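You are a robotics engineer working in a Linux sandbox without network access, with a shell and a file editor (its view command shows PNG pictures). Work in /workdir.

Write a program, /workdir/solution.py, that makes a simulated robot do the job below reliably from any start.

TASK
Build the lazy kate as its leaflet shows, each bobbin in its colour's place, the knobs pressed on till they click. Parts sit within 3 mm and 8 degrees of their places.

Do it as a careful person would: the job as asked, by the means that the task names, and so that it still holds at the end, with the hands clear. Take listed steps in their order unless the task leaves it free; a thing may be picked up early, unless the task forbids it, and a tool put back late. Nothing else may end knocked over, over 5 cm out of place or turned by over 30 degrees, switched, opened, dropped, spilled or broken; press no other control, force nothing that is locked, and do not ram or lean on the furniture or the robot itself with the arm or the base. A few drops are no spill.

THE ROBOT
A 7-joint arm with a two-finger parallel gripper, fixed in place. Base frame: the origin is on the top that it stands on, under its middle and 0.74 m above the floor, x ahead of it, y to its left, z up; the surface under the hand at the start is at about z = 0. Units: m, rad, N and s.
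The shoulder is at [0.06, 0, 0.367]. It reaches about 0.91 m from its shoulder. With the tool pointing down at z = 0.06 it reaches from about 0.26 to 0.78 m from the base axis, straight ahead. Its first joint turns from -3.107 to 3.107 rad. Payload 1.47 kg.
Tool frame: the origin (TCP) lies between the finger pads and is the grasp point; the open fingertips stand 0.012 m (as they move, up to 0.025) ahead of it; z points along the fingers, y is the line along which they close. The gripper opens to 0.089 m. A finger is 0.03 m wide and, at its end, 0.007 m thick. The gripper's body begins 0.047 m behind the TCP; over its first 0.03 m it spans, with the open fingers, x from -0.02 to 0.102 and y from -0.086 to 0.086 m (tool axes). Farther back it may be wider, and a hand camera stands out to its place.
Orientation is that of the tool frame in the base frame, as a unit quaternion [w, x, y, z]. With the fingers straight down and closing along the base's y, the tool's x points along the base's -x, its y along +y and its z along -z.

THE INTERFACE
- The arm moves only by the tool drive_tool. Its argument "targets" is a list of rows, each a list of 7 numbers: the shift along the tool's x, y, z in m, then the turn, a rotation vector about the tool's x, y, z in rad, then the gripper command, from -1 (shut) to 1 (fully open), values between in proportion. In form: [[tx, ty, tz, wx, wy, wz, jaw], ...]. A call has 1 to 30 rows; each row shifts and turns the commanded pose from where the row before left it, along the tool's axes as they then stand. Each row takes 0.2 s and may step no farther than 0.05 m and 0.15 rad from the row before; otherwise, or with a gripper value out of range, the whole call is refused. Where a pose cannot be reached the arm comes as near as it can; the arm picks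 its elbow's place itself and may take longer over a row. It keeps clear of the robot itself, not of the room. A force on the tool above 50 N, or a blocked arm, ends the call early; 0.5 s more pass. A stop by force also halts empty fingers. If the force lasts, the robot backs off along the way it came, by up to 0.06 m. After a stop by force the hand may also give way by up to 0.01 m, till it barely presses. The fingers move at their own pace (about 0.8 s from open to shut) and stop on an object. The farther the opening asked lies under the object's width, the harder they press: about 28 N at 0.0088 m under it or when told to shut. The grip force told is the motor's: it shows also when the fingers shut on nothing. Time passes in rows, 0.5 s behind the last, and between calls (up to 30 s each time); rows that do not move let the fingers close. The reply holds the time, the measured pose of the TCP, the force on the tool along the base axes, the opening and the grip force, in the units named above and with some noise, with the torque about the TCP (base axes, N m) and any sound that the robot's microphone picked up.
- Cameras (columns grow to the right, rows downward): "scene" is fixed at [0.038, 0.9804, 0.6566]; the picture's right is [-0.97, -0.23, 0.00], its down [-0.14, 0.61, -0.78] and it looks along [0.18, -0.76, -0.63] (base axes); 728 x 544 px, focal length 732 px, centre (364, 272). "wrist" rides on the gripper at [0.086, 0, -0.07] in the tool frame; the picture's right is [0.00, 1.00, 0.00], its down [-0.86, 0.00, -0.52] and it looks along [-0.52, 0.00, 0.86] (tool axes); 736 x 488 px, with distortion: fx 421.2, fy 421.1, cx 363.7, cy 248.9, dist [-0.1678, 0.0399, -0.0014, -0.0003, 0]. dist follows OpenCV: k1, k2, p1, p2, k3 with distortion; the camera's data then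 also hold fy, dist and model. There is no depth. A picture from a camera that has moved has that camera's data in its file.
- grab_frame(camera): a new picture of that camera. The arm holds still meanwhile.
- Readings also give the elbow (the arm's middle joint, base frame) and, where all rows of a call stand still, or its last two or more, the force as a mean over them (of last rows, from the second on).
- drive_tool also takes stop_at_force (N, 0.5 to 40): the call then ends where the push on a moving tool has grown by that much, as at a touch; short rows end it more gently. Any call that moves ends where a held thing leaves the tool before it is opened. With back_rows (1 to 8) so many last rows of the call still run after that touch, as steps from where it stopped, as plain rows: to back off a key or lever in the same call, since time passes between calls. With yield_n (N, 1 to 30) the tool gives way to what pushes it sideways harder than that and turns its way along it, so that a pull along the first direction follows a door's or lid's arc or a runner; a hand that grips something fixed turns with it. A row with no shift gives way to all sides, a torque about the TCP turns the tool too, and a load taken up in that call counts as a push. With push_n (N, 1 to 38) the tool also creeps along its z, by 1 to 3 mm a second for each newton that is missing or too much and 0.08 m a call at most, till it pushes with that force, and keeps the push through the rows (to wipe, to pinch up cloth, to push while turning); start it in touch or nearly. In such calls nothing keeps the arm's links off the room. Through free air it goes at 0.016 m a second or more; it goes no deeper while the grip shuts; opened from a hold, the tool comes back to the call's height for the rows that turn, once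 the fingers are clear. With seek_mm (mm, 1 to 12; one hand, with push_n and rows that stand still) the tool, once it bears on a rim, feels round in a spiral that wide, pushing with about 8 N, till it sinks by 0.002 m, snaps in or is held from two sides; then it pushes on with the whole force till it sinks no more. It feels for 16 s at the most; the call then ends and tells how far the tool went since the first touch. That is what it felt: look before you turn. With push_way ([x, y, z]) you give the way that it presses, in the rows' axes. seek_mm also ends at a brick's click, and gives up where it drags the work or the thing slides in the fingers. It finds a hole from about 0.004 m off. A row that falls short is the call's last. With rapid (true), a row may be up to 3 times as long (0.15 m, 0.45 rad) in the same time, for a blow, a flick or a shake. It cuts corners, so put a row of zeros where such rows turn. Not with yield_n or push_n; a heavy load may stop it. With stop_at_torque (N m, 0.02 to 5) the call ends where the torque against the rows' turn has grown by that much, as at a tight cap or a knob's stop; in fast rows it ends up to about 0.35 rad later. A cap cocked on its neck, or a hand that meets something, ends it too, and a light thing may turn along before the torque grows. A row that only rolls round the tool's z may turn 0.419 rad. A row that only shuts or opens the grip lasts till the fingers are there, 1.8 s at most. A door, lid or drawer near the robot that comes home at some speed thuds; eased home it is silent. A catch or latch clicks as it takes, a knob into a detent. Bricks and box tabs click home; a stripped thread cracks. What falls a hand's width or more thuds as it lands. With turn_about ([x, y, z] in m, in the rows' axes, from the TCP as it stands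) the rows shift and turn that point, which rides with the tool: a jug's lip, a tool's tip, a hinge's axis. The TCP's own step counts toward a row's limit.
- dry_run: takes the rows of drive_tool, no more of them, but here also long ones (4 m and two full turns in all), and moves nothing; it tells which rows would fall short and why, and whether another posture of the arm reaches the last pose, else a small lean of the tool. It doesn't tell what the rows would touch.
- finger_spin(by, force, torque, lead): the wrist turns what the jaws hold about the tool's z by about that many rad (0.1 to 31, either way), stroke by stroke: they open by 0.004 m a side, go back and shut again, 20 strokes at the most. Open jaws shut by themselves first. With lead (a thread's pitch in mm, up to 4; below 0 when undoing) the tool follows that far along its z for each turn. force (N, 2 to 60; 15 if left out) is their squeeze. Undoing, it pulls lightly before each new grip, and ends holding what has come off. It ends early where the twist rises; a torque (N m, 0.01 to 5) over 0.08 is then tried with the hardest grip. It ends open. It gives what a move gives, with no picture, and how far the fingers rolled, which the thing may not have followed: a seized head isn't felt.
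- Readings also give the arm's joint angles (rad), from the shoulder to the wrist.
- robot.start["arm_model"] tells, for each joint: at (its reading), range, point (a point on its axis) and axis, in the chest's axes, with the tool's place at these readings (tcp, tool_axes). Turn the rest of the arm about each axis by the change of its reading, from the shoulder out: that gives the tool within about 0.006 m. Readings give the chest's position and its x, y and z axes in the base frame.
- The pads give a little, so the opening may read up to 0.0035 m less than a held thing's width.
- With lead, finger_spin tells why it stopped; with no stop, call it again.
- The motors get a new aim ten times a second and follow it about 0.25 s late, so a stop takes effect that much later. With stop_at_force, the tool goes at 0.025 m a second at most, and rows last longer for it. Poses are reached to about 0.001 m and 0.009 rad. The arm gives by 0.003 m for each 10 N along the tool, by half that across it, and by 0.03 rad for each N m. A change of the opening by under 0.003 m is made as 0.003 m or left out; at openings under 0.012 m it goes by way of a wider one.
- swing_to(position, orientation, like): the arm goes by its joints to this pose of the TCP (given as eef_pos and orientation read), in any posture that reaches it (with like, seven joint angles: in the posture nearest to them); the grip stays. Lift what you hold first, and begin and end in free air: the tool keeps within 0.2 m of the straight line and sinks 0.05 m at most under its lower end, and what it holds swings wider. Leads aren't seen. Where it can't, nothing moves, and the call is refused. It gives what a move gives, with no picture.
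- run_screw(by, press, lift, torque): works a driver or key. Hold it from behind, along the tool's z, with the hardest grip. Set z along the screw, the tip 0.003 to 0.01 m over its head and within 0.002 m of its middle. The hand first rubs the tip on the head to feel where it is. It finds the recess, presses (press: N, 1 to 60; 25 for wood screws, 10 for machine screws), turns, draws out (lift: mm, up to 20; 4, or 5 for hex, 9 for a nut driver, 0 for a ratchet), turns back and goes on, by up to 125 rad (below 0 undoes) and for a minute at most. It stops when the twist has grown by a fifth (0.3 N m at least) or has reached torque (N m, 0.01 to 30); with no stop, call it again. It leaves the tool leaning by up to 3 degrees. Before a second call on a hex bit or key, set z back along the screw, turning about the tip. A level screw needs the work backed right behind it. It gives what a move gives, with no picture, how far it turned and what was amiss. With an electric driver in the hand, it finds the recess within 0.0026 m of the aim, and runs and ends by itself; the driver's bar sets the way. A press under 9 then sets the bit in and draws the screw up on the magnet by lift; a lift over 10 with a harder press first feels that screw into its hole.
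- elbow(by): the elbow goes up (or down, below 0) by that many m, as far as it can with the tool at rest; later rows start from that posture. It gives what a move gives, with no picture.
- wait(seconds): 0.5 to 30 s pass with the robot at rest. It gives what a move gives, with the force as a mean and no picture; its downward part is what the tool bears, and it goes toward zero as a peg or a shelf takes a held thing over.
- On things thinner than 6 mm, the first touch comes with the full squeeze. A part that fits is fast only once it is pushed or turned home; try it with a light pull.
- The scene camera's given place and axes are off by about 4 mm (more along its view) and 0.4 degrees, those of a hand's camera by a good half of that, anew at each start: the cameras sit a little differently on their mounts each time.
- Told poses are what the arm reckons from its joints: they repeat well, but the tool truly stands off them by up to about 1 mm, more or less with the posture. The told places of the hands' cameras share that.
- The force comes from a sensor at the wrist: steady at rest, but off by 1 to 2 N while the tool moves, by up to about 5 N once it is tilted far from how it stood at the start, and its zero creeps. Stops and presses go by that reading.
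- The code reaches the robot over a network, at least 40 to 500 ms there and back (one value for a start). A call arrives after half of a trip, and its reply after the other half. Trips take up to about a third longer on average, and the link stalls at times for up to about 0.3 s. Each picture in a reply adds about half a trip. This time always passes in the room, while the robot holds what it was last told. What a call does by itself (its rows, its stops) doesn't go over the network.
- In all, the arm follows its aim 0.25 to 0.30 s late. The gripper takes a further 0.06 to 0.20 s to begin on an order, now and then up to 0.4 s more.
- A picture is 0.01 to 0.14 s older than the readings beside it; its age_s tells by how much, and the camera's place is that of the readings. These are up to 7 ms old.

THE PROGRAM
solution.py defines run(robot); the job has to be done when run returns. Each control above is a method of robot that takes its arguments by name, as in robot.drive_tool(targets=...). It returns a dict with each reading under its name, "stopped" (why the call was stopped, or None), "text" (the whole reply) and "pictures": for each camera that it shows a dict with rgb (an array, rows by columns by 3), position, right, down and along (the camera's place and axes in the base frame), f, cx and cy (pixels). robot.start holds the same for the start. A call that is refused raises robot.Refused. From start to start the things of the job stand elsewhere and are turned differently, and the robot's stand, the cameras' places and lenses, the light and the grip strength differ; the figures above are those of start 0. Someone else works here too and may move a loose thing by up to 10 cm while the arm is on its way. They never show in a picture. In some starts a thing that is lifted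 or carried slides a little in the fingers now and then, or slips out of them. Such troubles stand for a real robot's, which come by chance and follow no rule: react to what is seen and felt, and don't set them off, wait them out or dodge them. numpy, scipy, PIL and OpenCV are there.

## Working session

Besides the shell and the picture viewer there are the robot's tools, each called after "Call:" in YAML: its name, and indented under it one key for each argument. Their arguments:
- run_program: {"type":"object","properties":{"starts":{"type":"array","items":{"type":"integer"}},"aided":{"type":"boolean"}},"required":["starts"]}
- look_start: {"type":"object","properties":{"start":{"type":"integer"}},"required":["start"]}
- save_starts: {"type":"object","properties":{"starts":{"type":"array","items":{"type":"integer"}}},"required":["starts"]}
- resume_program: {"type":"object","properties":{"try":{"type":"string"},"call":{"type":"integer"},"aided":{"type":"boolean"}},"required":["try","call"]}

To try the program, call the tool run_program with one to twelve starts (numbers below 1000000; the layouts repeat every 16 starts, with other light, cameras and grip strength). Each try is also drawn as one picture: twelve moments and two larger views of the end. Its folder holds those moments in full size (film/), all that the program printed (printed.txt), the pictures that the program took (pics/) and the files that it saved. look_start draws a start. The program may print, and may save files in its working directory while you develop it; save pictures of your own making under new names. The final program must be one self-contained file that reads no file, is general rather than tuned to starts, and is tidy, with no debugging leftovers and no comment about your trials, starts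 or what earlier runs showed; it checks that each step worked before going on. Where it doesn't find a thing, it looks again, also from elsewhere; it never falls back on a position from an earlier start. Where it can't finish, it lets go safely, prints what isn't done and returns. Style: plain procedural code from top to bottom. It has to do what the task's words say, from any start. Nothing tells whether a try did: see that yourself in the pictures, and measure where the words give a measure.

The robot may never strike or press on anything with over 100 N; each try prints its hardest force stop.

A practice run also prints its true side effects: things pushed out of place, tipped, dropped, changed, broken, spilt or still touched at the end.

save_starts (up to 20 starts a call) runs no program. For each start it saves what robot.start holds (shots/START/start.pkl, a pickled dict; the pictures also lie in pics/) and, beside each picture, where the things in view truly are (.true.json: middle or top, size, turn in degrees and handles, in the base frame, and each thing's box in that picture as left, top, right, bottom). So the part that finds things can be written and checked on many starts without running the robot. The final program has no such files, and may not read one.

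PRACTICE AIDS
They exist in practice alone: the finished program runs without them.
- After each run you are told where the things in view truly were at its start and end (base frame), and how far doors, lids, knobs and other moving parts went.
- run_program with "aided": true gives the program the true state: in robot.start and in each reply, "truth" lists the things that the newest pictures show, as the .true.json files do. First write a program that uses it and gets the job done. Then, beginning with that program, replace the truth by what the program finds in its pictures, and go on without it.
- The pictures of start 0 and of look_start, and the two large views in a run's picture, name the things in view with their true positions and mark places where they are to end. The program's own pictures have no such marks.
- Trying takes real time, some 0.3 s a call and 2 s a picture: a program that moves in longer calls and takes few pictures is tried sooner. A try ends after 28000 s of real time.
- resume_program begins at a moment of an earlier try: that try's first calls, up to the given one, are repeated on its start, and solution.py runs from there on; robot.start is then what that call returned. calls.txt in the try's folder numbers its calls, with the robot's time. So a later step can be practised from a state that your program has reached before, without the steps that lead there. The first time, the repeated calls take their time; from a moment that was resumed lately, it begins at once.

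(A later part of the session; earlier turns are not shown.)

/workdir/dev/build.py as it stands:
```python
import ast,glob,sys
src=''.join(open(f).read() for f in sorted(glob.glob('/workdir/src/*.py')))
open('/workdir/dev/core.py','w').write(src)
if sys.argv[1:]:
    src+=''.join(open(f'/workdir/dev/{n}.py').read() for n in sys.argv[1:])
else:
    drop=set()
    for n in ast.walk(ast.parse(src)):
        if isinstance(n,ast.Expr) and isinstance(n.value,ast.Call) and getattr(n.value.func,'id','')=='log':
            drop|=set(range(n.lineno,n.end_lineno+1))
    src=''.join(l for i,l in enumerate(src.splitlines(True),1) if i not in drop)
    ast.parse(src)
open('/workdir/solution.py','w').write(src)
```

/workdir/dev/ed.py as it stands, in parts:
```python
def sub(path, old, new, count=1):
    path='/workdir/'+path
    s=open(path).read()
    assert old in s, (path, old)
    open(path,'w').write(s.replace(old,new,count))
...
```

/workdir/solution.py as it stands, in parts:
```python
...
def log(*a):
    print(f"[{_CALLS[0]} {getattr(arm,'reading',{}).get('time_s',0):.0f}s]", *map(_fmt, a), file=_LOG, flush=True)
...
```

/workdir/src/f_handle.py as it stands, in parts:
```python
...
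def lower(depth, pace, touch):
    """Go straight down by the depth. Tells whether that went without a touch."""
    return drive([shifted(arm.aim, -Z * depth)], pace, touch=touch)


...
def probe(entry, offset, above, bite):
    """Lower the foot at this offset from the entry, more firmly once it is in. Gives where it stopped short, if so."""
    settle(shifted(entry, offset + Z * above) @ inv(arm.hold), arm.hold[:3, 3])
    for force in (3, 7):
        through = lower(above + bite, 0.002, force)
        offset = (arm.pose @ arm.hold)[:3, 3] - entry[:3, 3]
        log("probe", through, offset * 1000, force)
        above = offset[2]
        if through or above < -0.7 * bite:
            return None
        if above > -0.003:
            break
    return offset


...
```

```bash
cd /workdir; grep -E "TRUE|RESULT|hold|level|CRASH" runs/030_start57/log.txt | cut -c1-220
```

```text
[351 712s] level [-0.26, 0.0, 0.97] [0.26, -0.0, -0.97]
[355 716s] hold 0.88 [-0.6  0.5 -0. ] -0.3 0.88 [-0.6  0.2 -0.1] -0.4
[355 716s] TRUE 0 [0.34 0.04 0.12]
[387 763s] RESULT 1.00 3 1 [-0.41, -0.21, -0.51, -0.41, -0.41, -0.31, -0.41, -0.31] [0.70 0.20 0.60] None
[393 771s] hold 0.89 [-0.6 -0.4 -0.1] -0.3 0.88 [-0.8 -0.3  0.1] -0.2
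[393 771s] TRUE 0 [0.34 0.04 0.12]
[422 815s] RESULT 1.00 3 -1 [-0.47, -0.67, -0.47, -0.57, -0.57, -0.66, -0.66, -0.67] [0.60 0.00 0.70] None
[428 822s] hold 0.85 [-0.1  0.4 -0.2] -0.1 0.87 [-0.9  0.3 -1.2] -1.1
[428 822s] TRUE 1 [0.34 0.04 0.12]
[459 866s] RESULT 2.00 3 1 [-0.65, -0.65, -0.65, -0.65, -1.85, -1.65, -7.45, -1.65] [0.50 -0.20 0.70] None
[465 873s] hold 0.74 [-1.2  0.3 -0.3] -0.6 0.85 [-3.1  0.1 -1.9] -2.3
[465 873s] TRUE 2 [0.34 0.04 0.12]
[495 914s] RESULT 2.00 3 -1 [-0.17, -0.07, -0.37, -0.17, -0.27, -0.27, -0.17, -0.37] [0.70 0.40 0.70] None
[501 921s] hold 0.83 [-0.6  0.4 -0.2] -0.3 0.87 [-2.   0.2 -0.7] -1.1
[501 921s] TRUE 1 [0.34 0.04 0.12]
[532 968s] RESULT 1.00 2 1 [-0.37, -0.17, -0.37, -0.47, -0.47, -0.57, -1.07, -1.37] [0.30 0.70 0.70] None
[538 975s] hold 0.81 [-0.2  0.3  0. ] 0.1 0.89 [-2.   0.1 -1.2] -1.4
[538 975s] TRUE 1 [0.34 0.04 0.12]
```

```bash
cd /workdir; python3 - <<'EOF'
import sys; sys.path.insert(0,'/workdir/dev')
from ed import *
sub('src/f_handle.py','through = lower(above + bite, 0.002, force)','through = lower(above + bite, 0.001, force)')
EOF
python3 dev/build.py; python3 dev/lint.py; awk 'length>120' solution.py; grep -c "log(" solution.py; cp -r src /tmp/src_v7
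```

```text
unused top: ['run']
arm never read set() never set set()
world never read set() never set set()
1
```

Call:
run_program:
  starts: [208,209,210,211,212,213,214,215,217,220,221,222]

```text
start 208: the program ran to its end; ended at 1986 s after 987 calls; force stops 0; side effects: none; picture: runs/031_start208/film.png
truly, at the start (base frame, m): kate base middle [0.273, 0.214, 0.017], turned -99.0 degrees; bobbin rod middle [0.383, -0.024, 0.087], turned -90.0 degrees; leather brake disc middle [0.286, -0.032, 0.01], turned 82.0 degrees; plying bobbin middle [0.374, 0.497, 0.056], turned 43.0 degrees; bobbin rod middle [0.383, -0.094, 0.087], turned -90.0 degrees; leather brake disc middle [0.223, -0.093, 0.01], turned -88.0 degrees; plying bobbin middle [0.192, 0.581, 0.056], turned -93.0 degrees; bobbin rod middle [0.383, -0.164, 0.087], turned -90.0 degrees; leather brake disc middle [0.303, -0.166, 0.01], turned -90.0 degrees; plying bobbin middle [0.188, 0.484, 0.056], turned -68.0 degrees; yarn guide middle [0.337, 0.609, 0.068], turned -78.0 degrees; rod knob middle [0.228, -0.029, 0.019], turned -90.0 degrees; rod knob middle [0.224, -0.155, 0.019], turned 70.0 degrees; rod knob middle [0.16, -0.213, 0.013], turned -91.0 degrees; lazy kate leaflet middle [0.554, 0.222, 0.133], turned -91.0 degrees
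truly, at the end (base frame, m): kate base middle [0.273, 0.214, 0.017], turned -99.0 degrees; plying bobbin middle [0.304, 0.305, 0.1], turned 35.0 degrees; plying bobbin middle [0.29, 0.211, 0.1], turned -128.0 degrees; plying bobbin middle [0.275, 0.117, 0.1], turned -106.0 degrees; yarn guide middle [0.23, 0.22, 0.072], turned -99.0 degrees; rod knob middle [0.276, 0.117, 0.167], turned -39.0 degrees; rod knob middle [0.305, 0.305, 0.167], turned 166.0 degrees; rod knob middle [0.29, 0.211, 0.167], turned 96.0 degrees; lazy kate leaflet middle [0.554, 0.222, 0.133], turned -91.0 degrees
Trouble: a rod is not in its place.
Trouble: a rod did not go in.
Trouble: a rod did not go in.
Trouble: a disc slipped out of the fingers.
The lazy kate is built.

start 209: the program ran to its end; ended at 684 s after 389 calls; force stops 0; side effects: none; picture: runs/031_start209/film.png
truly, at the start (base frame, m): kate base middle [0.278, 0.098, 0.017], turned -90.0 degrees; bobbin rod middle [0.364, -0.139, 0.087], turned -89.0 degrees; leather brake disc middle [0.284, -0.139, 0.01], turned -89.0 degrees; plying bobbin middle [0.354, 0.386, 0.056], turned -112.0 degrees; bobbin rod middle [0.365, -0.209, 0.087], turned -89.0 degrees; leather brake disc middle [0.285, -0.211, 0.01], turned -89.0 degrees; plying bobbin middle [0.284, 0.519, 0.056], turned 165.0 degrees; bobbin rod middle [0.367, -0.279, 0.087], turned -89.0 degrees; leather brake disc middle [0.31, -0.277, 0.01], turned 63.0 degrees; plying bobbin middle [0.175, 0.379, 0.056], turned 93.0 degrees; yarn guide middle [0.352, 0.505, 0.068], turned -93.0 degrees; rod knob middle [0.209, -0.148, 0.019], turned -89.0 degrees; rod knob middle [0.223, -0.201, 0.019], turned -14.0 degrees; rod knob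 middle [0.2, -0.264, 0.019], turned -165.0 degrees; lazy kate tray middle [0.274, 0.447, 0.015], turned -93.0 degrees
truly, at the end (base frame, m): kate base middle [0.278, 0.098, 0.017], turned -90.0 degrees; plying bobbin middle [0.296, 0.194, 0.1], turned -126.0 degrees; plying bobbin middle [0.296, 0.099, 0.1], turned 135.0 degrees; plying bobbin middle [0.297, 0.003, 0.1], turned 18.0 degrees; yarn guide middle [0.235, 0.098, 0.072], turned -90.0 degrees; rod knob middle [0.297, 0.003, 0.167], turned -43.0 degrees; rod knob middle [0.296, 0.194, 0.167], turned 77.0 degrees; rod knob middle [0.296, 0.099, 0.167], turned -120.0 degrees; lazy kate leaflet middle [0.542, 0.073, 0.133], turned -93.0 degrees
The lazy kate is built.

start 210: the program ran to its end; ended at 807 s after 436 calls; force stops 0; side effects: none; picture: runs/031_start210/film.png
truly, at the start (base frame, m): kate base middle [0.291, -0.076, 0.017], turned -131.0 degrees; bobbin rod middle [0.193, -0.337, 0.087], turned -134.0 degrees; leather brake disc middle [0.137, -0.28, 0.01], turned -134.0 degrees; plying bobbin middle [0.557, 0.033, 0.056], turned 168.0 degrees; bobbin rod middle [0.144, -0.387, 0.087], turned -134.0 degrees; leather brake disc middle [0.087, -0.332, 0.01], turned -134.0 degrees; plying bobbin middle [0.546, 0.183, 0.056], turned -135.0 degrees; bobbin rod middle [0.095, -0.438, 0.087], turned -134.0 degrees; leather brake disc middle [0.036, -0.383, 0.01], turned -134.0 degrees; plying bobbin middle [0.501, 0.125, 0.056], turned -135.0 degrees; yarn guide middle [0.636, 0.103, 0.068], turned -135.0 degrees; rod knob middle [0.078, -0.233, 0.019], turned -134.0 degrees; rod knob middle [0.033, -0.28, 0.019], turned -134.0 degrees; rod knob middle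 [0.019, -0.323, 0.019], turned -42.0 degrees; lazy kate tray middle [0.539, 0.112, 0.015], turned -135.0 degrees; lazy kate leaflet middle [0.509, -0.271, 0.133], turned -137.0 degrees
truly, at the end (base frame, m): kate base middle [0.291, -0.076, 0.017], turned -131.0 degrees; leather brake disc middle [0.242, -0.159, 0.046], turned -57.0 degrees; plying bobbin middle [0.367, -0.016, 0.1], turned 171.0 degrees; plying bobbin middle [0.304, -0.088, 0.1], turned -172.0 degrees; plying bobbin middle [0.242, -0.159, 0.1], turned 169.0 degrees; yarn guide middle [0.259, -0.048, 0.072], turned -131.0 degrees; rod knob middle [0.242, -0.159, 0.167], turned -71.0 degrees; rod knob middle [0.368, -0.016, 0.167], turned -23.0 degrees; rod knob middle [0.305, -0.088, 0.167], turned 22.0 degrees; lazy kate leaflet middle [0.509, -0.271, 0.133], turned -137.0 degrees; lazy kate tray middle [0.539, 0.112, 0.015], turned -135.0 degrees
Trouble: a disc is not where it was.
The lazy kate is built.

start 211: the program ran to its end; ended at 706 s after 387 calls; force stops 0; side effects: none; picture: runs/031_start211/film.png
truly, at the start (base frame, m): kate base middle [0.277, 0.2, 0.017], turned -91.0 degrees; bobbin rod middle [0.376, -0.06, 0.087], turned -103.0 degrees; leather brake disc middle [0.299, -0.04, 0.01], turned -103.0 degrees; plying bobbin middle [0.36, 0.453, 0.056], turned -75.0 degrees; bobbin rod middle [0.36, -0.128, 0.087], turned -103.0 degrees; leather brake disc middle [0.181, -0.145, 0.01], turned -180.0 degrees; plying bobbin middle [0.259, 0.602, 0.056], turned 49.0 degrees; bobbin rod middle [0.343, -0.196, 0.087], turned -103.0 degrees; leather brake disc middle [0.258, -0.157, 0.01], turned -134.0 degrees; plying bobbin middle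 [0.259, 0.483, 0.056], turned -31.0 degrees; yarn guide middle [0.365, 0.586, 0.068], turned -88.0 degrees; rod knob middle [0.235, -0.067, 0.019], turned 103.0 degrees; rod knob middle [0.189, -0.221, 0.013], turned 100.0 degrees; rod knob middle [0.182, -0.088, 0.019], turned 100.0 degrees; lazy kate leaflet middle [0.547, 0.21, 0.133], turned -90.0 degrees; lazy kate tray middle [0.292, 0.522, 0.015], turned -88.0 degrees
truly, at the end (base frame, m): kate base middle [0.277, 0.2, 0.017], turned -91.0 degrees; plying bobbin middle [0.297, 0.294, 0.1], turned -92.0 degrees; plying bobbin middle [0.295, 0.199, 0.1], turned 19.0 degrees; plying bobbin middle [0.292, 0.103, 0.1], turned -78.0 degrees; yarn guide middle [0.234, 0.201, 0.072], turned -91.0 degrees; rod knob middle [0.297, 0.294, 0.167], turned 163.0 degrees; rod knob middle [0.295, 0.199, 0.167], turned -111.0 degrees; rod knob middle [0.293, 0.104, 0.167], turned 158.0 degrees; lazy kate leaflet middle [0.547, 0.21, 0.133], turned -90.0 degrees
The lazy kate is built.

start 212: the program ran to its end; ended at 1032 s after 475 calls; force stops 0; side effects: none; picture: runs/031_start212/film.png
truly, at the start (base frame, m): kate base middle [0.321, -0.075, 0.017], turned -132.0 degrees; bobbin rod middle [0.213, -0.316, 0.087], turned -134.0 degrees; leather brake disc middle [0.158, -0.259, 0.01], turned -134.0 degrees; plying bobbin middle [0.552, 0.084, 0.056], turned -23.0 degrees; bobbin rod middle [0.164, -0.366, 0.087], turned -134.0 degrees; leather brake disc middle [0.107, -0.31, 0.01], turned -134.0 degrees; plying bobbin middle [0.58, 0.194, 0.056], turned -69.0 degrees; bobbin rod middle [0.115, -0.416, 0.087], turned -134.0 degrees; leather brake disc middle [0.061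, -0.373, 0.01], turned -68.0 degrees; plying bobbin middle [0.461, 0.183, 0.056], turned -54.0 degrees; yarn guide middle [0.642, 0.12, 0.068], turned -140.0 degrees; rod knob middle [0.247, -0.371, 0.013], turned -168.0 degrees; rod knob middle [0.292, -0.295, 0.013], turned 62.0 degrees; lazy kate tray middle [0.546, 0.138, 0.015], turned -140.0 degrees
truly, at the end (base frame, m): kate base middle [0.321, -0.075, 0.017], turned -132.0 degrees; plying bobbin middle [0.399, -0.017, 0.1], turned -42.0 degrees; plying bobbin middle [0.334, -0.087, 0.1], turned -90.0 degrees; plying bobbin middle [0.27, -0.157, 0.1], turned -107.0 degrees; yarn guide middle [0.289, -0.046, 0.072], turned -132.0 degrees; rod knob middle [0.398, -0.017, 0.167], turned -165.0 degrees; rod knob middle [0.334, -0.087, 0.167], turned -135.0 degrees; rod knob middle [0.27, -0.158, 0.167], turned 170.0 degrees; lazy kate leaflet middle [0.502, -0.277, 0.133], turned -136.0 degrees; lazy kate tray middle [0.547, 0.139, 0.015], turned -140.0 degrees
Trouble: a bobbin slipped out of the fingers.
Trouble: a bobbin slipped out of the fingers.
The lazy kate is built.

start 213: the program ran to its end; ended at 1133 s after 557 calls; force stops 0; side effects: none; picture: runs/031_start213/film.png
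truly, at the start (base frame, m): kate base middle [0.289, 0.021, 0.017], turned -87.0 degrees; bobbin rod middle [0.382, -0.22, 0.087], turned -90.0 degrees; leather brake disc middle [0.302, -0.218, 0.01], turned -90.0 degrees; plying bobbin middle [0.383, 0.253, 0.056], turned -86.0 degrees; bobbin rod middle [0.382, -0.29, 0.087], turned -90.0 degrees; leather brake disc middle [0.302, -0.29, 0.01], turned -90.0 degrees; plying bobbin middle [0.261, 0.389, 0.056], turned -177.0 degrees; bobbin rod middle [0.382, -0.36, 0.087], turned -90.0 degrees; leather brake disc middle [0.302, -0.362, 0.01], turned -90.0 degrees; plying bobbin middle [0.243, 0.229, 0.056], turned 9.0 degrees; yarn guide middle [0.377, 0.372, 0.068], turned -90.0 degrees; rod knob middle [0.227, -0.225, 0.019], turned -90.0 degrees; rod knob middle [0.209, -0.31, 0.019], turned -119.0 degrees; rod knob middle [0.242, -0.386, 0.019], turned -113.0 degrees; lazy kate leaflet middle [0.553, 0.052, 0.133], turned -90.0 degrees; lazy kate tray middle [0.302, 0.31, 0.015], turned -90.0 degrees
truly, at the end (base frame, m): kate base middle [0.289, 0.02, 0.017], turned -87.0 degrees; plying bobbin middle [0.301, 0.116, 0.1], turned -104.0 degrees; plying bobbin middle [0.307, 0.021, 0.1], turned 168.0 degrees; plying bobbin middle [0.312, -0.073, 0.1], turned -48.0 degrees; yarn guide middle [0.246, 0.018, 0.072], turned -87.0 degrees; rod knob middle [0.301, 0.116, 0.167], turned 3.0 degrees; rod knob middle [0.307, 0.021, 0.167], turned -102.0 degrees; rod knob middle [0.313, -0.073, 0.167], turned -64.0 degrees; lazy kate leaflet middle [0.559, 0.05, 0.133], turned -91.0 degrees
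Trouble: a bobbin slipped out of the fingers.
Trouble: a bobbin slipped out of the fingers.
Trouble: a bobbin slipped out of the fingers.
The lazy kate is built.

start 214: the program ran to its end; ended at 876 s after 425 calls; force stops 0; side effects: none; picture: runs/031_start214/film.png
truly, at the start (base frame, m): kate base middle [0.282, 0.002, 0.017], turned -83.0 degrees; bobbin rod middle [0.344, -0.22, 0.087], turned -90.0 degrees; leather brake disc middle [0.295, -0.203, 0.01], turned 14.0 degrees; plying bobbin middle [0.384, 0.341, 0.056], turned -174.0 degrees; bobbin rod middle [0.345, -0.29, 0.087], turned -90.0 degrees; leather brake disc middle [0.275, -0.282, 0.01], turned -169.0 degrees; plying bobbin middle [0.301, 0.39, 0.056], turned -104.0 degrees; bobbin rod middle [0.345, -0.36, 0.087], turned -90.0 degrees; leather brake disc middle [0.265, -0.362, 0.01], turned -90.0 degrees; plying bobbin middle [0.224, 0.298, 0.056], turned -151.0 degrees; yarn guide middle [0.389, 0.423, 0.068], turned -92.0 degrees; rod knob middle [0.21, -0.239, 0.019], turned -72.0 degrees; rod knob middle [0.186, -0.31, 0.019], turned 38.0 degrees; rod knob middle [0.186, -0.37, 0.019], turned -123.0 degrees; lazy kate leaflet middle [0.547, -0.001, 0.133], turned -88.0 degrees; lazy kate tray middle [0.265, -0.29, 0.016], turned -90.0 degrees
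truly, at the end (base frame, m): kate base middle [0.282, 0.002, 0.017], turned -83.0 degrees; plying bobbin middle [0.287, 0.099, 0.1], turned 162.0 degrees; plying bobbin middle [0.3, 0.005, 0.1], turned -157.0 degrees; plying bobbin middle [0.311, -0.089, 0.1], turned 126.0 degrees; yarn guide middle [0.239, -0.003, 0.072], turned -83.0 degrees; rod knob middle [0.287, 0.099, 0.167], turned 17.0 degrees; rod knob middle [0.3, 0.005, 0.167], turned 120.0 degrees; rod knob middle [0.312, -0.09, 0.167], turned -55.0 degrees; lazy kate leaflet middle [0.547, -0.001, 0.133], turned -88.0 degrees
Trouble: a knob is not where it was.
The lazy kate is built.

start 215: the program ran to its end; ended at 762 s after 395 calls; force stops 0; side effects: none; picture: runs/031_start215/film.png
truly, at the start (base frame, m): kate base middle [0.225, 0.109, 0.017], turned -94.0 degrees; bobbin rod middle [0.322, -0.155, 0.087], turned -93.0 degrees; leather brake disc middle [0.242, -0.148, 0.01], turned -93.0 degrees; plying bobbin middle [0.285, 0.403, 0.056], turned 93.0 degrees; bobbin rod middle [0.317, -0.224, 0.087], turned -93.0 degrees; leather brake disc middle [0.238, -0.22, 0.01], turned -93.0 degrees; plying bobbin middle [0.265, 0.486, 0.056], turned -43.0 degrees; bobbin rod middle [0.313, -0.294, 0.087], turned -93.0 degrees; leather brake disc middle [0.233, -0.292, 0.01], turned -93.0 degrees; plying bobbin middle [0.18, 0.363, 0.056], turned -90.0 degrees; yarn guide middle [0.326, 0.475, 0.068], turned -90.0 degrees; rod knob middle [0.394, -0.236, 0.013], turned 112.0 degrees; lazy kate leaflet middle [0.498, 0.118, 0.133], turned -89.0 degrees
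truly, at the end (base frame, m): kate base middle [0.225, 0.109, 0.017], turned -94.0 degrees; plying bobbin middle [0.249, 0.203, 0.1], turned 75.0 degrees; plying bobbin middle [0.242, 0.107, 0.1], turned -63.0 degrees; plying bobbin middle [0.235, 0.012, 0.1], turned -154.0 degrees; yarn guide middle [0.182, 0.112, 0.072], turned -94.0 degrees; rod knob middle [0.25, 0.203, 0.167], turned 41.0 degrees; rod knob middle [0.243, 0.107, 0.167], turned 133.0 degrees; rod knob middle [0.236, 0.013, 0.167], turned -104.0 degrees; lazy kate leaflet middle [0.498, 0.118, 0.133], turned -89.0 degrees; lazy kate tray middle [0.25, 0.413, 0.015], turned -90.0 degrees
Trouble: a bobbin slipped out of the fingers.
The lazy kate is built.

start 217: the program ran to its end; ended at 784 s after 405 calls; force stops 0; side effects: none; picture: runs/031_start217/film.png
truly, at the start (base frame, m): kate base middle [0.426, 0.027, 0.017], turned -139.0 degrees; bobbin rod middle [0.321, -0.218, 0.087], turned -139.0 degrees; leather brake disc middle [0.27, -0.156, 0.01], turned -139.0 degrees; plying bobbin middle [0.598, 0.156, 0.056], turned 55.0 degrees; bobbin rod middle [0.268, -0.264, 0.087], turned -139.0 degrees; leather brake disc middle [0.211, -0.189, 0.01], turned -18.0 degrees; plying bobbin middle [0.661, 0.275, 0.056], turned 139.0 degrees; bobbin rod middle [0.215, -0.31, 0.087], turned -139.0 degrees; leather brake disc middle [0.181, -0.272, 0.01], turned -116.0 degrees; plying bobbin middle [0.549, 0.25, 0.056], turned -136.0 degrees; yarn guide middle [0.73, 0.224, 0.068], turned -136.0 degrees; rod knob middle [0.148, -0.144, 0.019], turned -175.0 degrees; rod knob middle [0.081, -0.244, 0.013], turned 118.0 degrees; rod knob middle [0.079, -0.18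, 0.019], turned -6.0 degrees; lazy kate tray middle [0.633, 0.235, 0.015], turned -136.0 degrees; lazy kate leaflet middle [0.638, -0.114, 0.133], turned -136.0 degrees
truly, at the end (base frame, m): kate base middle [0.426, 0.027, 0.017], turned -139.0 degrees; plying bobbin middle [0.509, 0.075, 0.1], turned 52.0 degrees; plying bobbin middle [0.437, 0.013, 0.1], turned 101.0 degrees; plying bobbin middle [0.366, -0.05, 0.1], turned -170.0 degrees; yarn guide middle [0.398, 0.059, 0.072], turned -139.0 degrees; rod knob middle [0.438, 0.013, 0.167], turned -133.0 degrees; rod knob middle [0.51, 0.076, 0.167], turned -95.0 degrees; rod knob middle [0.366, -0.05, 0.167], turned 79.0 degrees; lazy kate leaflet middle [0.638, -0.114, 0.133], turned -136.0 degrees
The lazy kate is built.

start 220: the program ran to its end; ended at 824 s after 431 calls; force stops 0; side effects: none; picture: runs/031_start220/film.png
truly, at the start (base frame, m): kate base middle [0.292, 0.313, 0.017], turned -95.0 degrees; bobbin rod middle [0.383, 0.077, 0.087], turned -89.0 degrees; leather brake disc middle [0.303, 0.078, 0.01], turned -89.0 degrees; plying bobbin middle [0.305, 0.554, 0.056], turned 56.0 degrees; bobbin rod middle [0.384, 0.007, 0.087], turned -89.0 degrees; leather brake disc middle [0.304, 0.006, 0.01], turned -89.0 degrees; plying bobbin middle [0.284, 0.664, 0.056], turned 167.0 degrees; bobbin rod middle [0.385, -0.063, 0.087], turned -89.0 degrees; leather brake disc middle [0.305, -0.066, 0.01], turned -89.0 degrees; plying bobbin middle [0.198, 0.655, 0.056], turned 93.0 degrees; yarn guide middle [0.367, 0.675, 0.068], turned -90.0 degrees; rod knob middle [0.244, 0.044, 0.019], turned 98.0 degrees; rod knob middle [0.24, 0.003, 0.019],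 turned 78.0 degrees; rod knob middle [0.209, -0.047, 0.019], turned 27.0 degrees; lazy kate leaflet middle [0.547, 0.31, 0.133], turned -90.0 degrees; lazy kate tray middle [0.292, 0.613, 0.015], turned -90.0 degrees
truly, at the end (base frame, m): kate base middle [0.292, 0.313, 0.017], turned -95.0 degrees; plying bobbin middle [0.318, 0.406, 0.1], turned 50.0 degrees; plying bobbin middle [0.31, 0.311, 0.1], turned 161.0 degrees; plying bobbin middle [0.301, 0.216, 0.1], turned 55.0 degrees; yarn guide middle [0.249, 0.317, 0.072], turned -96.0 degrees; rod knob middle [0.319, 0.406, 0.167], turned 109.0 degrees; rod knob middle [0.31, 0.311, 0.167], turned 133.0 degrees; rod knob middle [0.301, 0.217, 0.167], turned 81.0 degrees; lazy kate leaflet middle [0.547, 0.31, 0.133], turned -90.0 degrees
Trouble: a bobbin slipped out of the fingers.
The lazy kate is built.

start 221: the program ran to its end; ended at 818 s after 444 calls; force stops 0; side effects: none; picture: runs/031_start221/film.png
truly, at the start (base frame, m): kate base middle [0.479, 0.08, 0.017], turned -138.0 degrees; bobbin rod middle [0.381, -0.131, 0.087], turned -136.0 degrees; leather brake disc middle [0.353, -0.087, 0.01], turned -124.0 degrees; plying bobbin middle [0.698, 0.191, 0.056], turned -67.0 degrees; bobbin rod middle [0.331, -0.18, 0.087], turned -136.0 degrees; leather brake disc middle [0.287, -0.149, 0.01], turned 128.0 degrees; plying bobbin middle [0.723, 0.359, 0.056], turned -135.0 degrees; bobbin rod middle [0.28, -0.228, 0.087], turned -136.0 degrees; leather brake disc middle [0.223, -0.172, 0.01], turned -136.0 degrees; plying bobbin middle [0.66, 0.302, 0.056], turned -101.0 degrees; yarn guide middle [0.812, 0.28, 0.068], turned -135.0 degrees; rod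 knob middle [0.161, -0.138, 0.019], turned -175.0 degrees; rod knob middle [0.236, -0.065, 0.019], turned 55.0 degrees; rod knob middle [0.197, -0.093, 0.019], turned -166.0 degrees; lazy kate tray middle [0.275, -0.122, 0.016], turned -136.0 degrees; lazy kate leaflet middle [0.696, -0.085, 0.133], turned -134.0 degrees
truly, at the end (base frame, m): kate base middle [0.479, 0.08, 0.017], turned -138.0 degrees; plying bobbin middle [0.561, 0.13, 0.1], turned -62.0 degrees; plying bobbin middle [0.491, 0.066, 0.1], turned -153.0 degrees; plying bobbin middle [0.42, 0.002, 0.1], turned -134.0 degrees; yarn guide middle [0.45, 0.111, 0.072], turned 42.0 degrees; rod knob middle [0.421, 0.002, 0.167], turned -177.0 degrees; rod knob middle [0.561, 0.13, 0.167], turned 69.0 degrees; rod knob middle [0.491, 0.066, 0.167], turned -124.0 degrees; lazy kate leaflet middle [0.696, -0.085, 0.133], turned -134.0 degrees
The lazy kate is built.

start 222: the program ran to its end; ended at 973 s after 425 calls; force stops 0; side effects: none; picture: runs/031_start222/film.png
truly, at the start (base frame, m): kate base middle [0.337, -0.047, 0.017], turned -125.0 degrees; bobbin rod middle [0.245, -0.292, 0.087], turned -135.0 degrees; leather brake disc middle [0.19, -0.234, 0.01], turned -135.0 degrees; plying bobbin middle [0.603, 0.142, 0.056], turned 16.0 degrees; bobbin rod middle [0.196, -0.342, 0.087], turned -135.0 degrees; leather brake disc middle [0.149, -0.295, 0.01], turned 64.0 degrees; plying bobbin middle [0.561, 0.283, 0.056], turned 160.0 degrees; bobbin rod middle [0.147, -0.391, 0.087], turned -135.0 degrees; leather brake disc middle [0.089, -0.336, 0.01], turned -135.0 degrees; plying bobbin middle [0.505, 0.199, 0.056], turned 126.0 degrees;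 yarn guide middle [0.675, 0.171, 0.068], turned -131.0 degrees; rod knob middle [0.132, -0.186, 0.019], turned -135.0 degrees; rod knob middle [0.073, -0.268, 0.019], turned 105.0 degrees; lazy kate tray middle [0.578, 0.174, 0.015], turned -131.0 degrees; lazy kate leaflet middle [0.545, -0.239, 0.133], turned -134.0 degrees
truly, at the end (base frame, m): kate base middle [0.337, -0.047, 0.017], turned -125.0 degrees; plying bobbin middle [0.406, 0.02, 0.1], turned 7.0 degrees; plying bobbin middle [0.351, -0.058, 0.1], turned 125.0 degrees; plying bobbin middle [0.297, -0.135, 0.1], turned 66.0 degrees; yarn guide middle [0.302, -0.022, 0.072], turned -125.0 degrees; rod knob middle [0.352, -0.058, 0.167], turned -63.0 degrees; rod knob middle [0.297, -0.135, 0.167], turned 9.0 degrees; rod knob middle [0.406, 0.02, 0.167], turned -154.0 degrees; lazy kate leaflet middle [0.545, -0.239, 0.133], turned -134.0 degrees; lazy kate tray middle [0.578, 0.174, 0.015], turned -131.0 degrees
Trouble: a bobbin is not where it was.
The lazy kate is built.
```

```bash
cd /workdir; ls runs/031_start208/film | head -20; cp solution.py /tmp/solution_031.py; python3 - <<'EOF'
import cv2,glob,numpy as np
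ims=[]
for d in sorted(glob.glob('runs/031_*')):
    f=sorted(glob.glob(d+'/film/*'))
    im=cv2.imread(d+'/film.png'); print(d,im.shape,len(f))
EOF
```

```text
00_0s.png
01_64s.png
02_131s.png
03_208s.png
04_288s.png
05_495s.png
06_676s.png
07_976s.png
08_1142s.png
09_1436s.png
10_1683s.png
11_1986s.png
runs/031_start208 (1000, 1280, 3) 12
runs/031_start209 (1000, 1280, 3) 12
runs/031_start210 (1000, 1280, 3) 12
runs/031_start211 (1000, 1280, 3) 12
runs/031_start212 (1000, 1280, 3) 12
runs/031_start213 (1000, 1280, 3) 12
runs/031_start214 (1000, 1280, 3) 12
runs/031_start215 (1000, 1280, 3) 12
runs/031_start217 (1000, 1280, 3) 12
runs/031_start220 (1000, 1280, 3) 12
runs/031_start221 (1000, 1280, 3) 12
runs/031_start222 (1000, 1280, 3) 12
```

View /workdir/runs/031_start213/film.png

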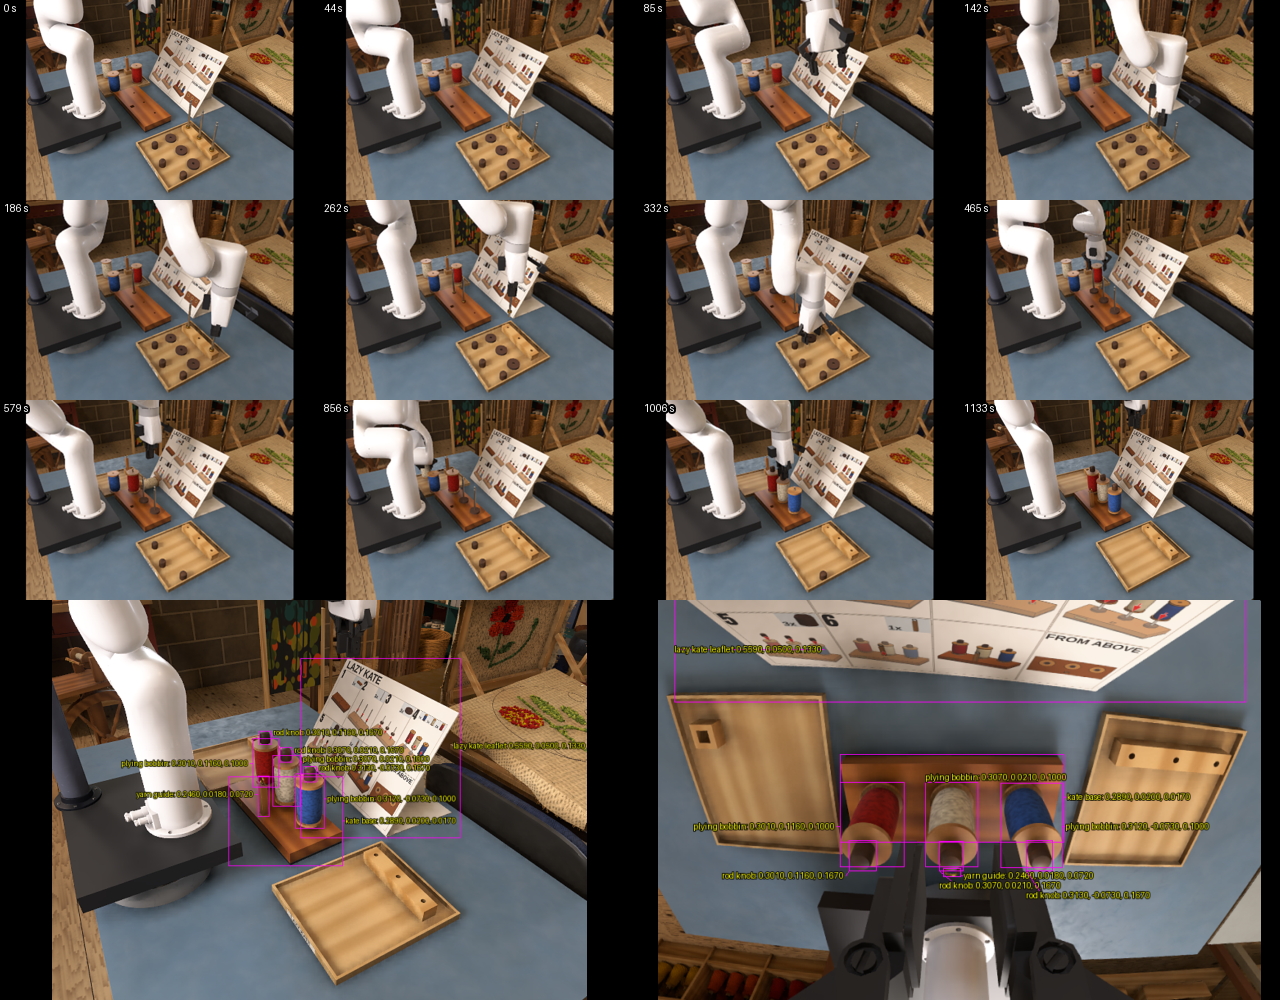

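```bash
cd /workdir; python3 - <<'EOF'
import cv2,glob,numpy as np
ims=[]
for d in sorted(glob.glob('runs/031_*')):
    f=sorted(glob.glob(d+'/film/*'))[-1]
    im=cv2.imread(f); im=cv2.resize(im,(480,360),interpolation=cv2.INTER_AREA); cv2.putText(im,d[-3:],(5,25),0,0.9,(0,255,255),2); ims.append(im)
cv2.imwrite('dev/a.png',np.vstack([np.hstack(ims[i:i+4]) for i in range(0,12,4)]))
EOF
```

```text
(no output)
```

View /workdir/dev/a.png

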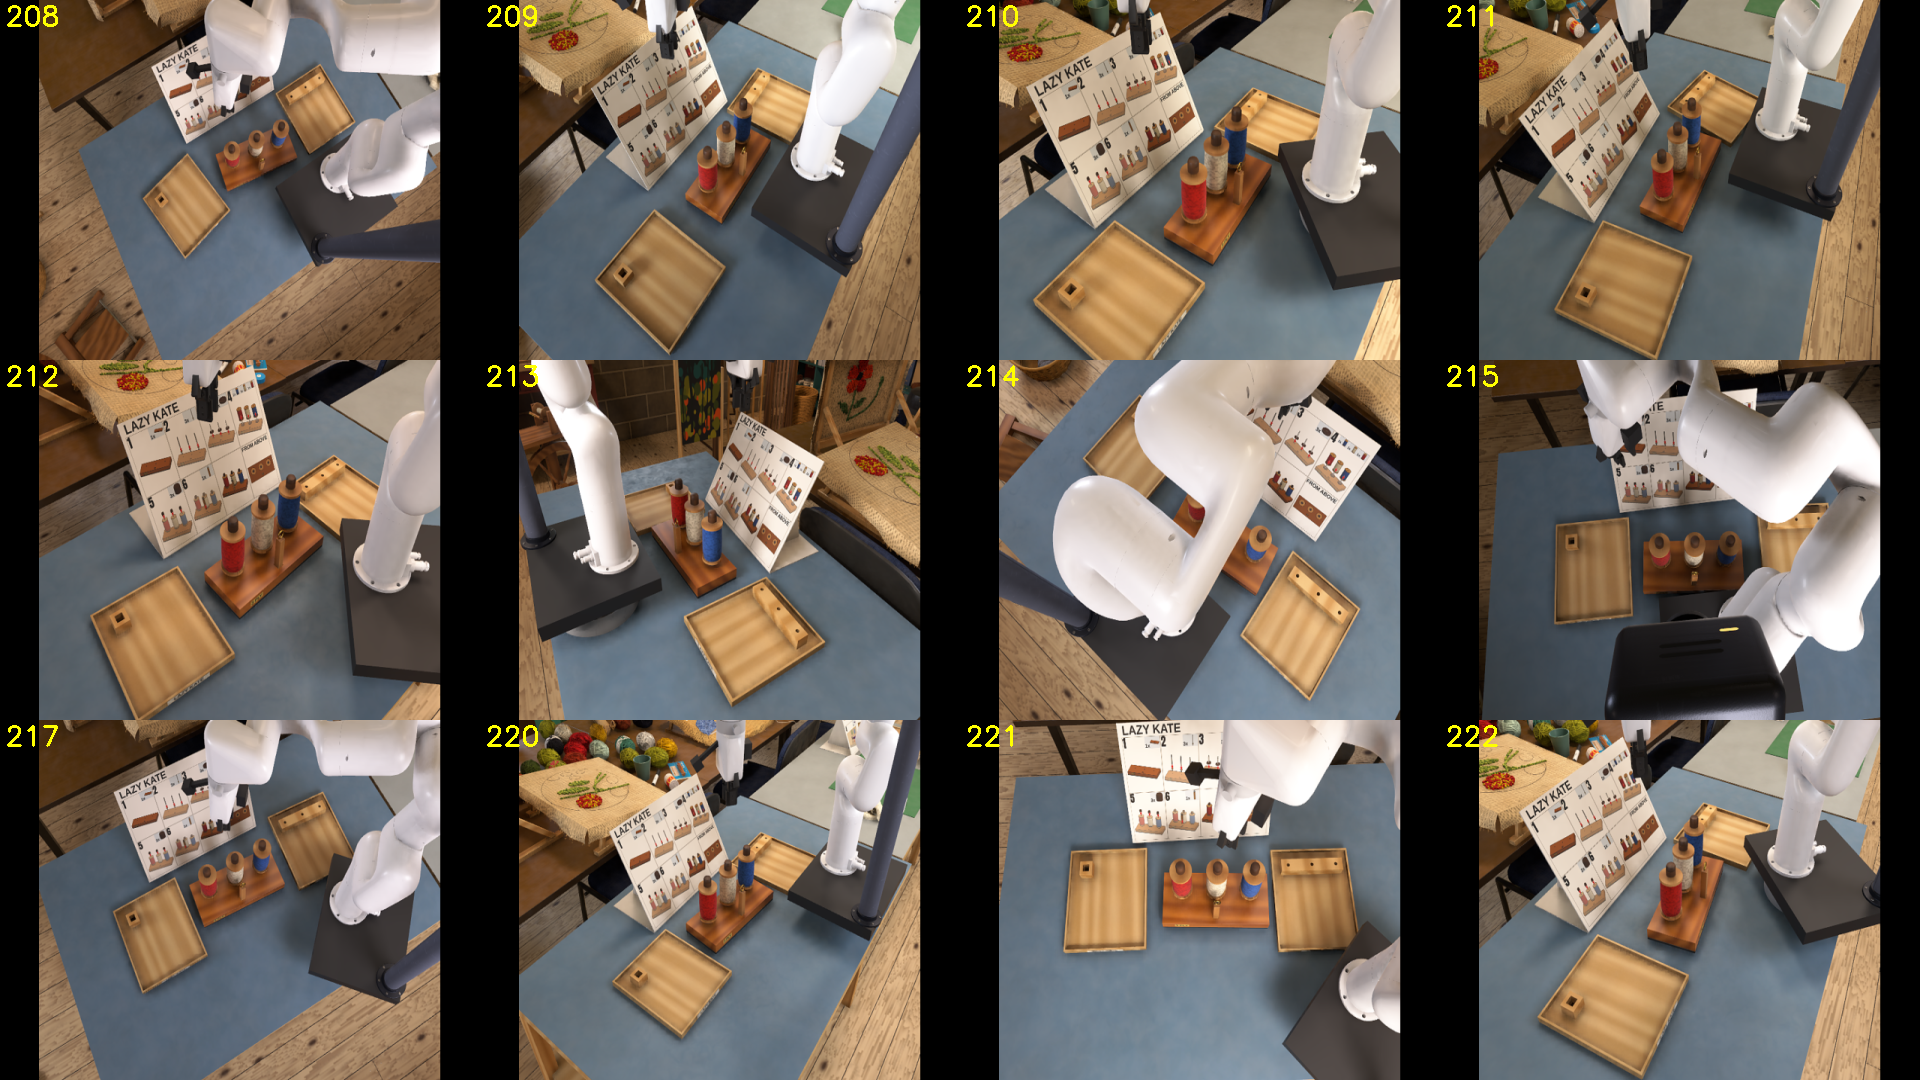

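View /workdir/runs/031_start208/film.png

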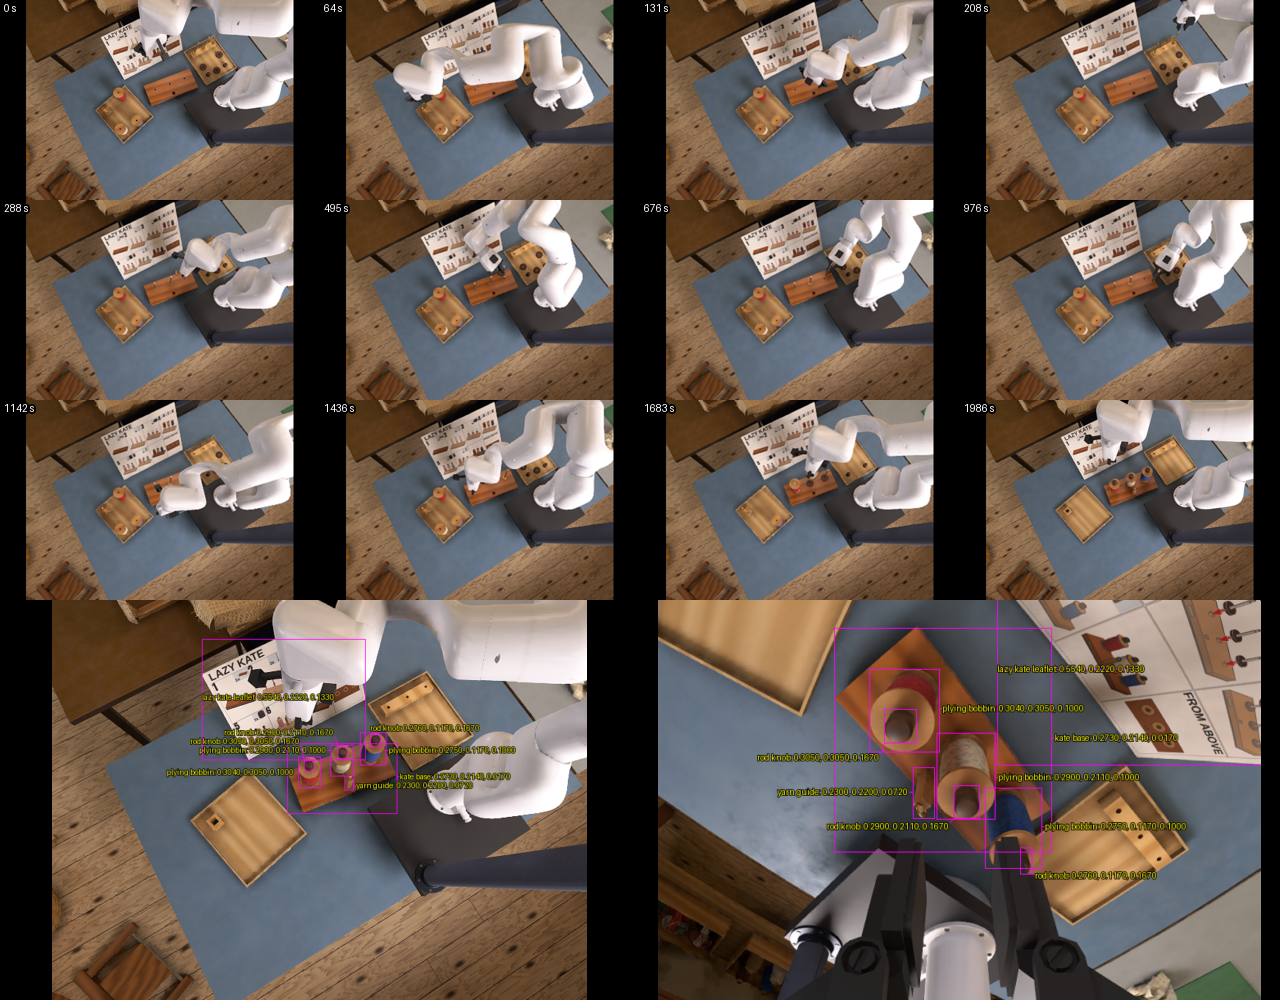

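```bash
cd /workdir; ls runs/031_start208/pics/*_wrist.png | wc -l; ls runs/031_start208/pics | grep wrist.png | sort -n | tr '\n' ' ' | cut -c1-1500; echo; grep -n grab_frame runs/031_start208/calls.txt | awk '{printf "%d:%s@%s ", NR, $1, $2}' | cut -c1-2600; cat runs/031_start208/pics/$(ls runs/031_start208/pics | grep wrist.json | sort -n | sed -n 30p) | head -c 700
```

```text
237
000_wrist.png 004_wrist.png 006_wrist.png 009_wrist.png 011_wrist.png 014_wrist.png 017_wrist.png 019_wrist.png 022_wrist.png 025_wrist.png 027_wrist.png 030_wrist.png 032_wrist.png 035_wrist.png 039_wrist.png 042_wrist.png 045_wrist.png 048_wrist.png 051_wrist.png 054_wrist.png 056_wrist.png 059_wrist.png 061_wrist.png 064_wrist.png 066_wrist.png 071_wrist.png 082_wrist.png 084_wrist.png 095_wrist.png 097_wrist.png 108_wrist.png 110_wrist.png 121_wrist.png 123_wrist.png 133_wrist.png 136_wrist.png 147_wrist.png 150_wrist.png 153_wrist.png 155_wrist.png 159_wrist.png 162_wrist.png 164_wrist.png 166_wrist.png 168_wrist.png 171_wrist.png 174_wrist.png 176_wrist.png 179_wrist.png 181_wrist.png 183_wrist.png 185_wrist.png 188_wrist.png 190_wrist.png 192_wrist.png 197_wrist.png 210_wrist.png 213_wrist.png 219_wrist.png 225_wrist.png 230_wrist.png 235_wrist.png 238_wrist.png 240_wrist.png 247_wrist.png 251_wrist.png 256_wrist.png 261_wrist.png 267_wrist.png 272_wrist.png 276_wrist.png 279_wrist.png 281_wrist.png 289_wrist.png 294_wrist.png 299_wrist.png 305_wrist.png 310_wrist.png 315_wrist.png 320_wrist.png 325_wrist.png 331_wrist.png 334_wrist.png 336_wrist.png 341_wrist.png 346_wrist.png 352_wrist.png 357_wrist.png 362_wrist.png 366_wrist.png 371_wrist.png 376_wrist.png 381_wrist.png 386_wrist.png 391_wrist.png 396_wrist.png 401_wrist.png 404_wrist.png 406_wrist.png 408_wrist.png 410_wrist.png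 412_wrist.png 415_wrist.png 417_wrist.png 420_wrist.png 422_wrist.png 424_wrist.png 43

1:3:3@7.8 2:5:5@12.0 3:7:7@14.3 4:9:9@17.6 5:11:11@26.5 6:13:13@31.7 7:15:15@36.1 8:17:17@39.6 9:19:19@45.7 10:21:21@49.8 11:23:23@56.2 12:25:25@60.5 13:27:27@64.7 14:30:30@92.0 15:32:32@96.0 16:34:34@101.5 17:36:36@107.5 18:38:38@113.5 19:40:40@131.0 20:42:42@134.8 21:44:44@138.6 22:46:46@142.4 23:48:48@146.2 24:50:50@150.8 25:54:54@159.9 26:63:63@177.6 27:65:65@180.6 28:74:74@202.3 29:76:76@205.9 30:85:85@223.7 31:87:87@226.8 32:96:96@248.2 33:98:98@251.1 34:107:107@268.3 35:109:109@271.3 36:119:119@294.4 37:122:122@300.0 38:124:124@304.2 39:126:126@308.5 40:130:130@315.6 41:132:132@321.6 42:134:134@327.6 43:136:136@331.6 44:138:138@336.6 45:140:140@340.9 46:143:143@347.1 47:145:145@353.0 48:147:147@359.0 49:149:149@363.2 50:151:151@368.8 51:153:153@374.4 52:155:155@407.0 53:157:157@411.2 54:159:159@415.4 55:163:163@449.7 56:174:174@471.6 57:177:177@475.7 58:183:183@488.3 59:188:188@496.2 60:193:193@503.2 61:198:198@510.1 62:201:201@513.9 63:203:203@516.6 64:209:209@529.1 65:213:213@534.7 66:218:218@541.6 67:223:223@548.4 68:228:228@555.4 69:233:233@562.3 70:237:237@567.8 71:240:240@571.8 72:242:242@574.4 73:249:249@589.9 74:254:254@597.0 75:259:259@604.2 76:264:264@611.1 77:269:269@618.2 78:274:274@625.2 79:279:279@632.5 80:284:284@639.8 81:289:289@647.0 82:292:292@651.6 83:294:294@654.9 84:299:299@666.0 85:304:304@673.1 86:309:309@680.4 87:314:314@687.5 88:319:319@694.5 89:323:323@700.1 90:328:328@707.2 91:332:332@713.0 92:337:337@720.2 93:342:342@727.3 94:347:347@734.3 95:352:352@741.3 96:357:357@750.4 97:359:359@756.4 98:361:361@762.4 99:363:363@766.3 100:365:365@771.3 101:367:367@775.5 102:370:370@781.0 103:372:372@787.0 104:374:374@793.0 105:376:376@798.7 106:378:378@801.8 107:384:384@814.6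 108:389:389@821.3 109:394:394@828.1 110:399:399@835.1 111:402:402@839.5 112:404:404@842.5 113:409:409@853.8 114:414:414@860.8 115:419:419@869.4 116:424:424@876.1 117:429:429@883.0 118:434:434@889.8 119:439:439@896.7 120:442:442@901.1 121:444:444@904.1 122:450:450@916.5 123:455:455@923.4 124:459:459@929.1 125:463:463@934.7 126:468:468@941.8 127:473:473@948.8 128:478:478@955.7 129:483:483@962.5 130:488:488@969.4 131:491:491@973.8 132:493:493@976.8 133:499:499@989.3 134:504:504@996.3 135:509:509@1003.3 136:513:513@1009.0 137:517:517@1014.7 138:522:522@1021.4 139:527:527@1028.2 140:532:532@1035.2 141:537:537@1041.9 142:541:541@1047.5 143:545:545@1053.2 144:550:550@1060.2 145:561:561@1086.9 146:563:563@1093.0 147:565:565@1098.9 148:567:567@1102.8 149:569:569@1107.8 150:571:571@1112.0 151:574:574@1117.5 152:576:576@1123.5 153:578:578@1129.6 154:580:580@1134.3 155:58
{"position": [0.4566, -0.2078, 0.2821], "right": [-0.4913, -0.871, -0.0003], "down": [-0.7464, 0.4208, 0.5155], "along": [-0.4489, 0.2534, -0.8569], "f": 421.2, "cx": 363.7, "cy": 248.9, "fy": 421.1, "dist": [-0.1678, 0.0399, -0.0014, -0.0003, 0], "model": "radial", "age_s": 0.035}
```

```bash
cd /workdir; python3 - <<'EOF'
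import cv2,glob,numpy as np
F=sorted(glob.glob('runs/031_start208/pics/*_wrist.png'),key=lambda f:int(f.split('/')[-1].split('_')[0]))
ims=[]
for i in (33,34,35,36,37,55,56,58,63,64,107,144):
    im=cv2.resize(cv2.imread(F[i]),None,fx=.66,fy=.66,interpolation=cv2.INTER_AREA); cv2.putText(im,str(i),(5,25),0,0.9,(0,255,255),2); ims.append(im)
cv2.imwrite('dev/a.png',np.vstack([np.hstack(ims[i:i+4]) for i in range(0,12,4)]))
EOF
sed -n 105,121p runs/031_start208/calls.txt; sed -n 545,562p runs/031_start208/calls.txt
```

```text
105 266.5 s swing_to
106 267.9 s drive_tool
107 268.3 s grab_frame
108 270.9 s drive_tool
109 271.3 s grab_frame
110 273.5 s drive_tool
111 275.5 s drive_tool
112 276.9 s drive_tool
113 278.2 s drive_tool
114 284.4 s drive_tool
115 288.2 s drive_tool
116 290.1 s drive_tool
117 291.9 s drive_tool
118 294.0 s drive_tool
119 294.4 s grab_frame
120 296.0 s drive_tool
121 299.6 s drive_tool
545 1053.2 s grab_frame
546 1055.1 s drive_tool
547 1056.5 s drive_tool
548 1058.7 s drive_tool
549 1059.8 s drive_tool
550 1060.2 s grab_frame
551 1062.1 s drive_tool
552 1064.1 s drive_tool
553 1066.3 s swing_to
554 1068.8 s swing_to
555 1075.9 s drive_tool
556 1078.3 s drive_tool
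557 1080.2 s drive_tool
558 1082.8 s drive_tool
559 1084.2 s drive_tool
560 1086.5 s swing_to
561 1086.9 s grab_frame
562 1092.5 s drive_tool
```

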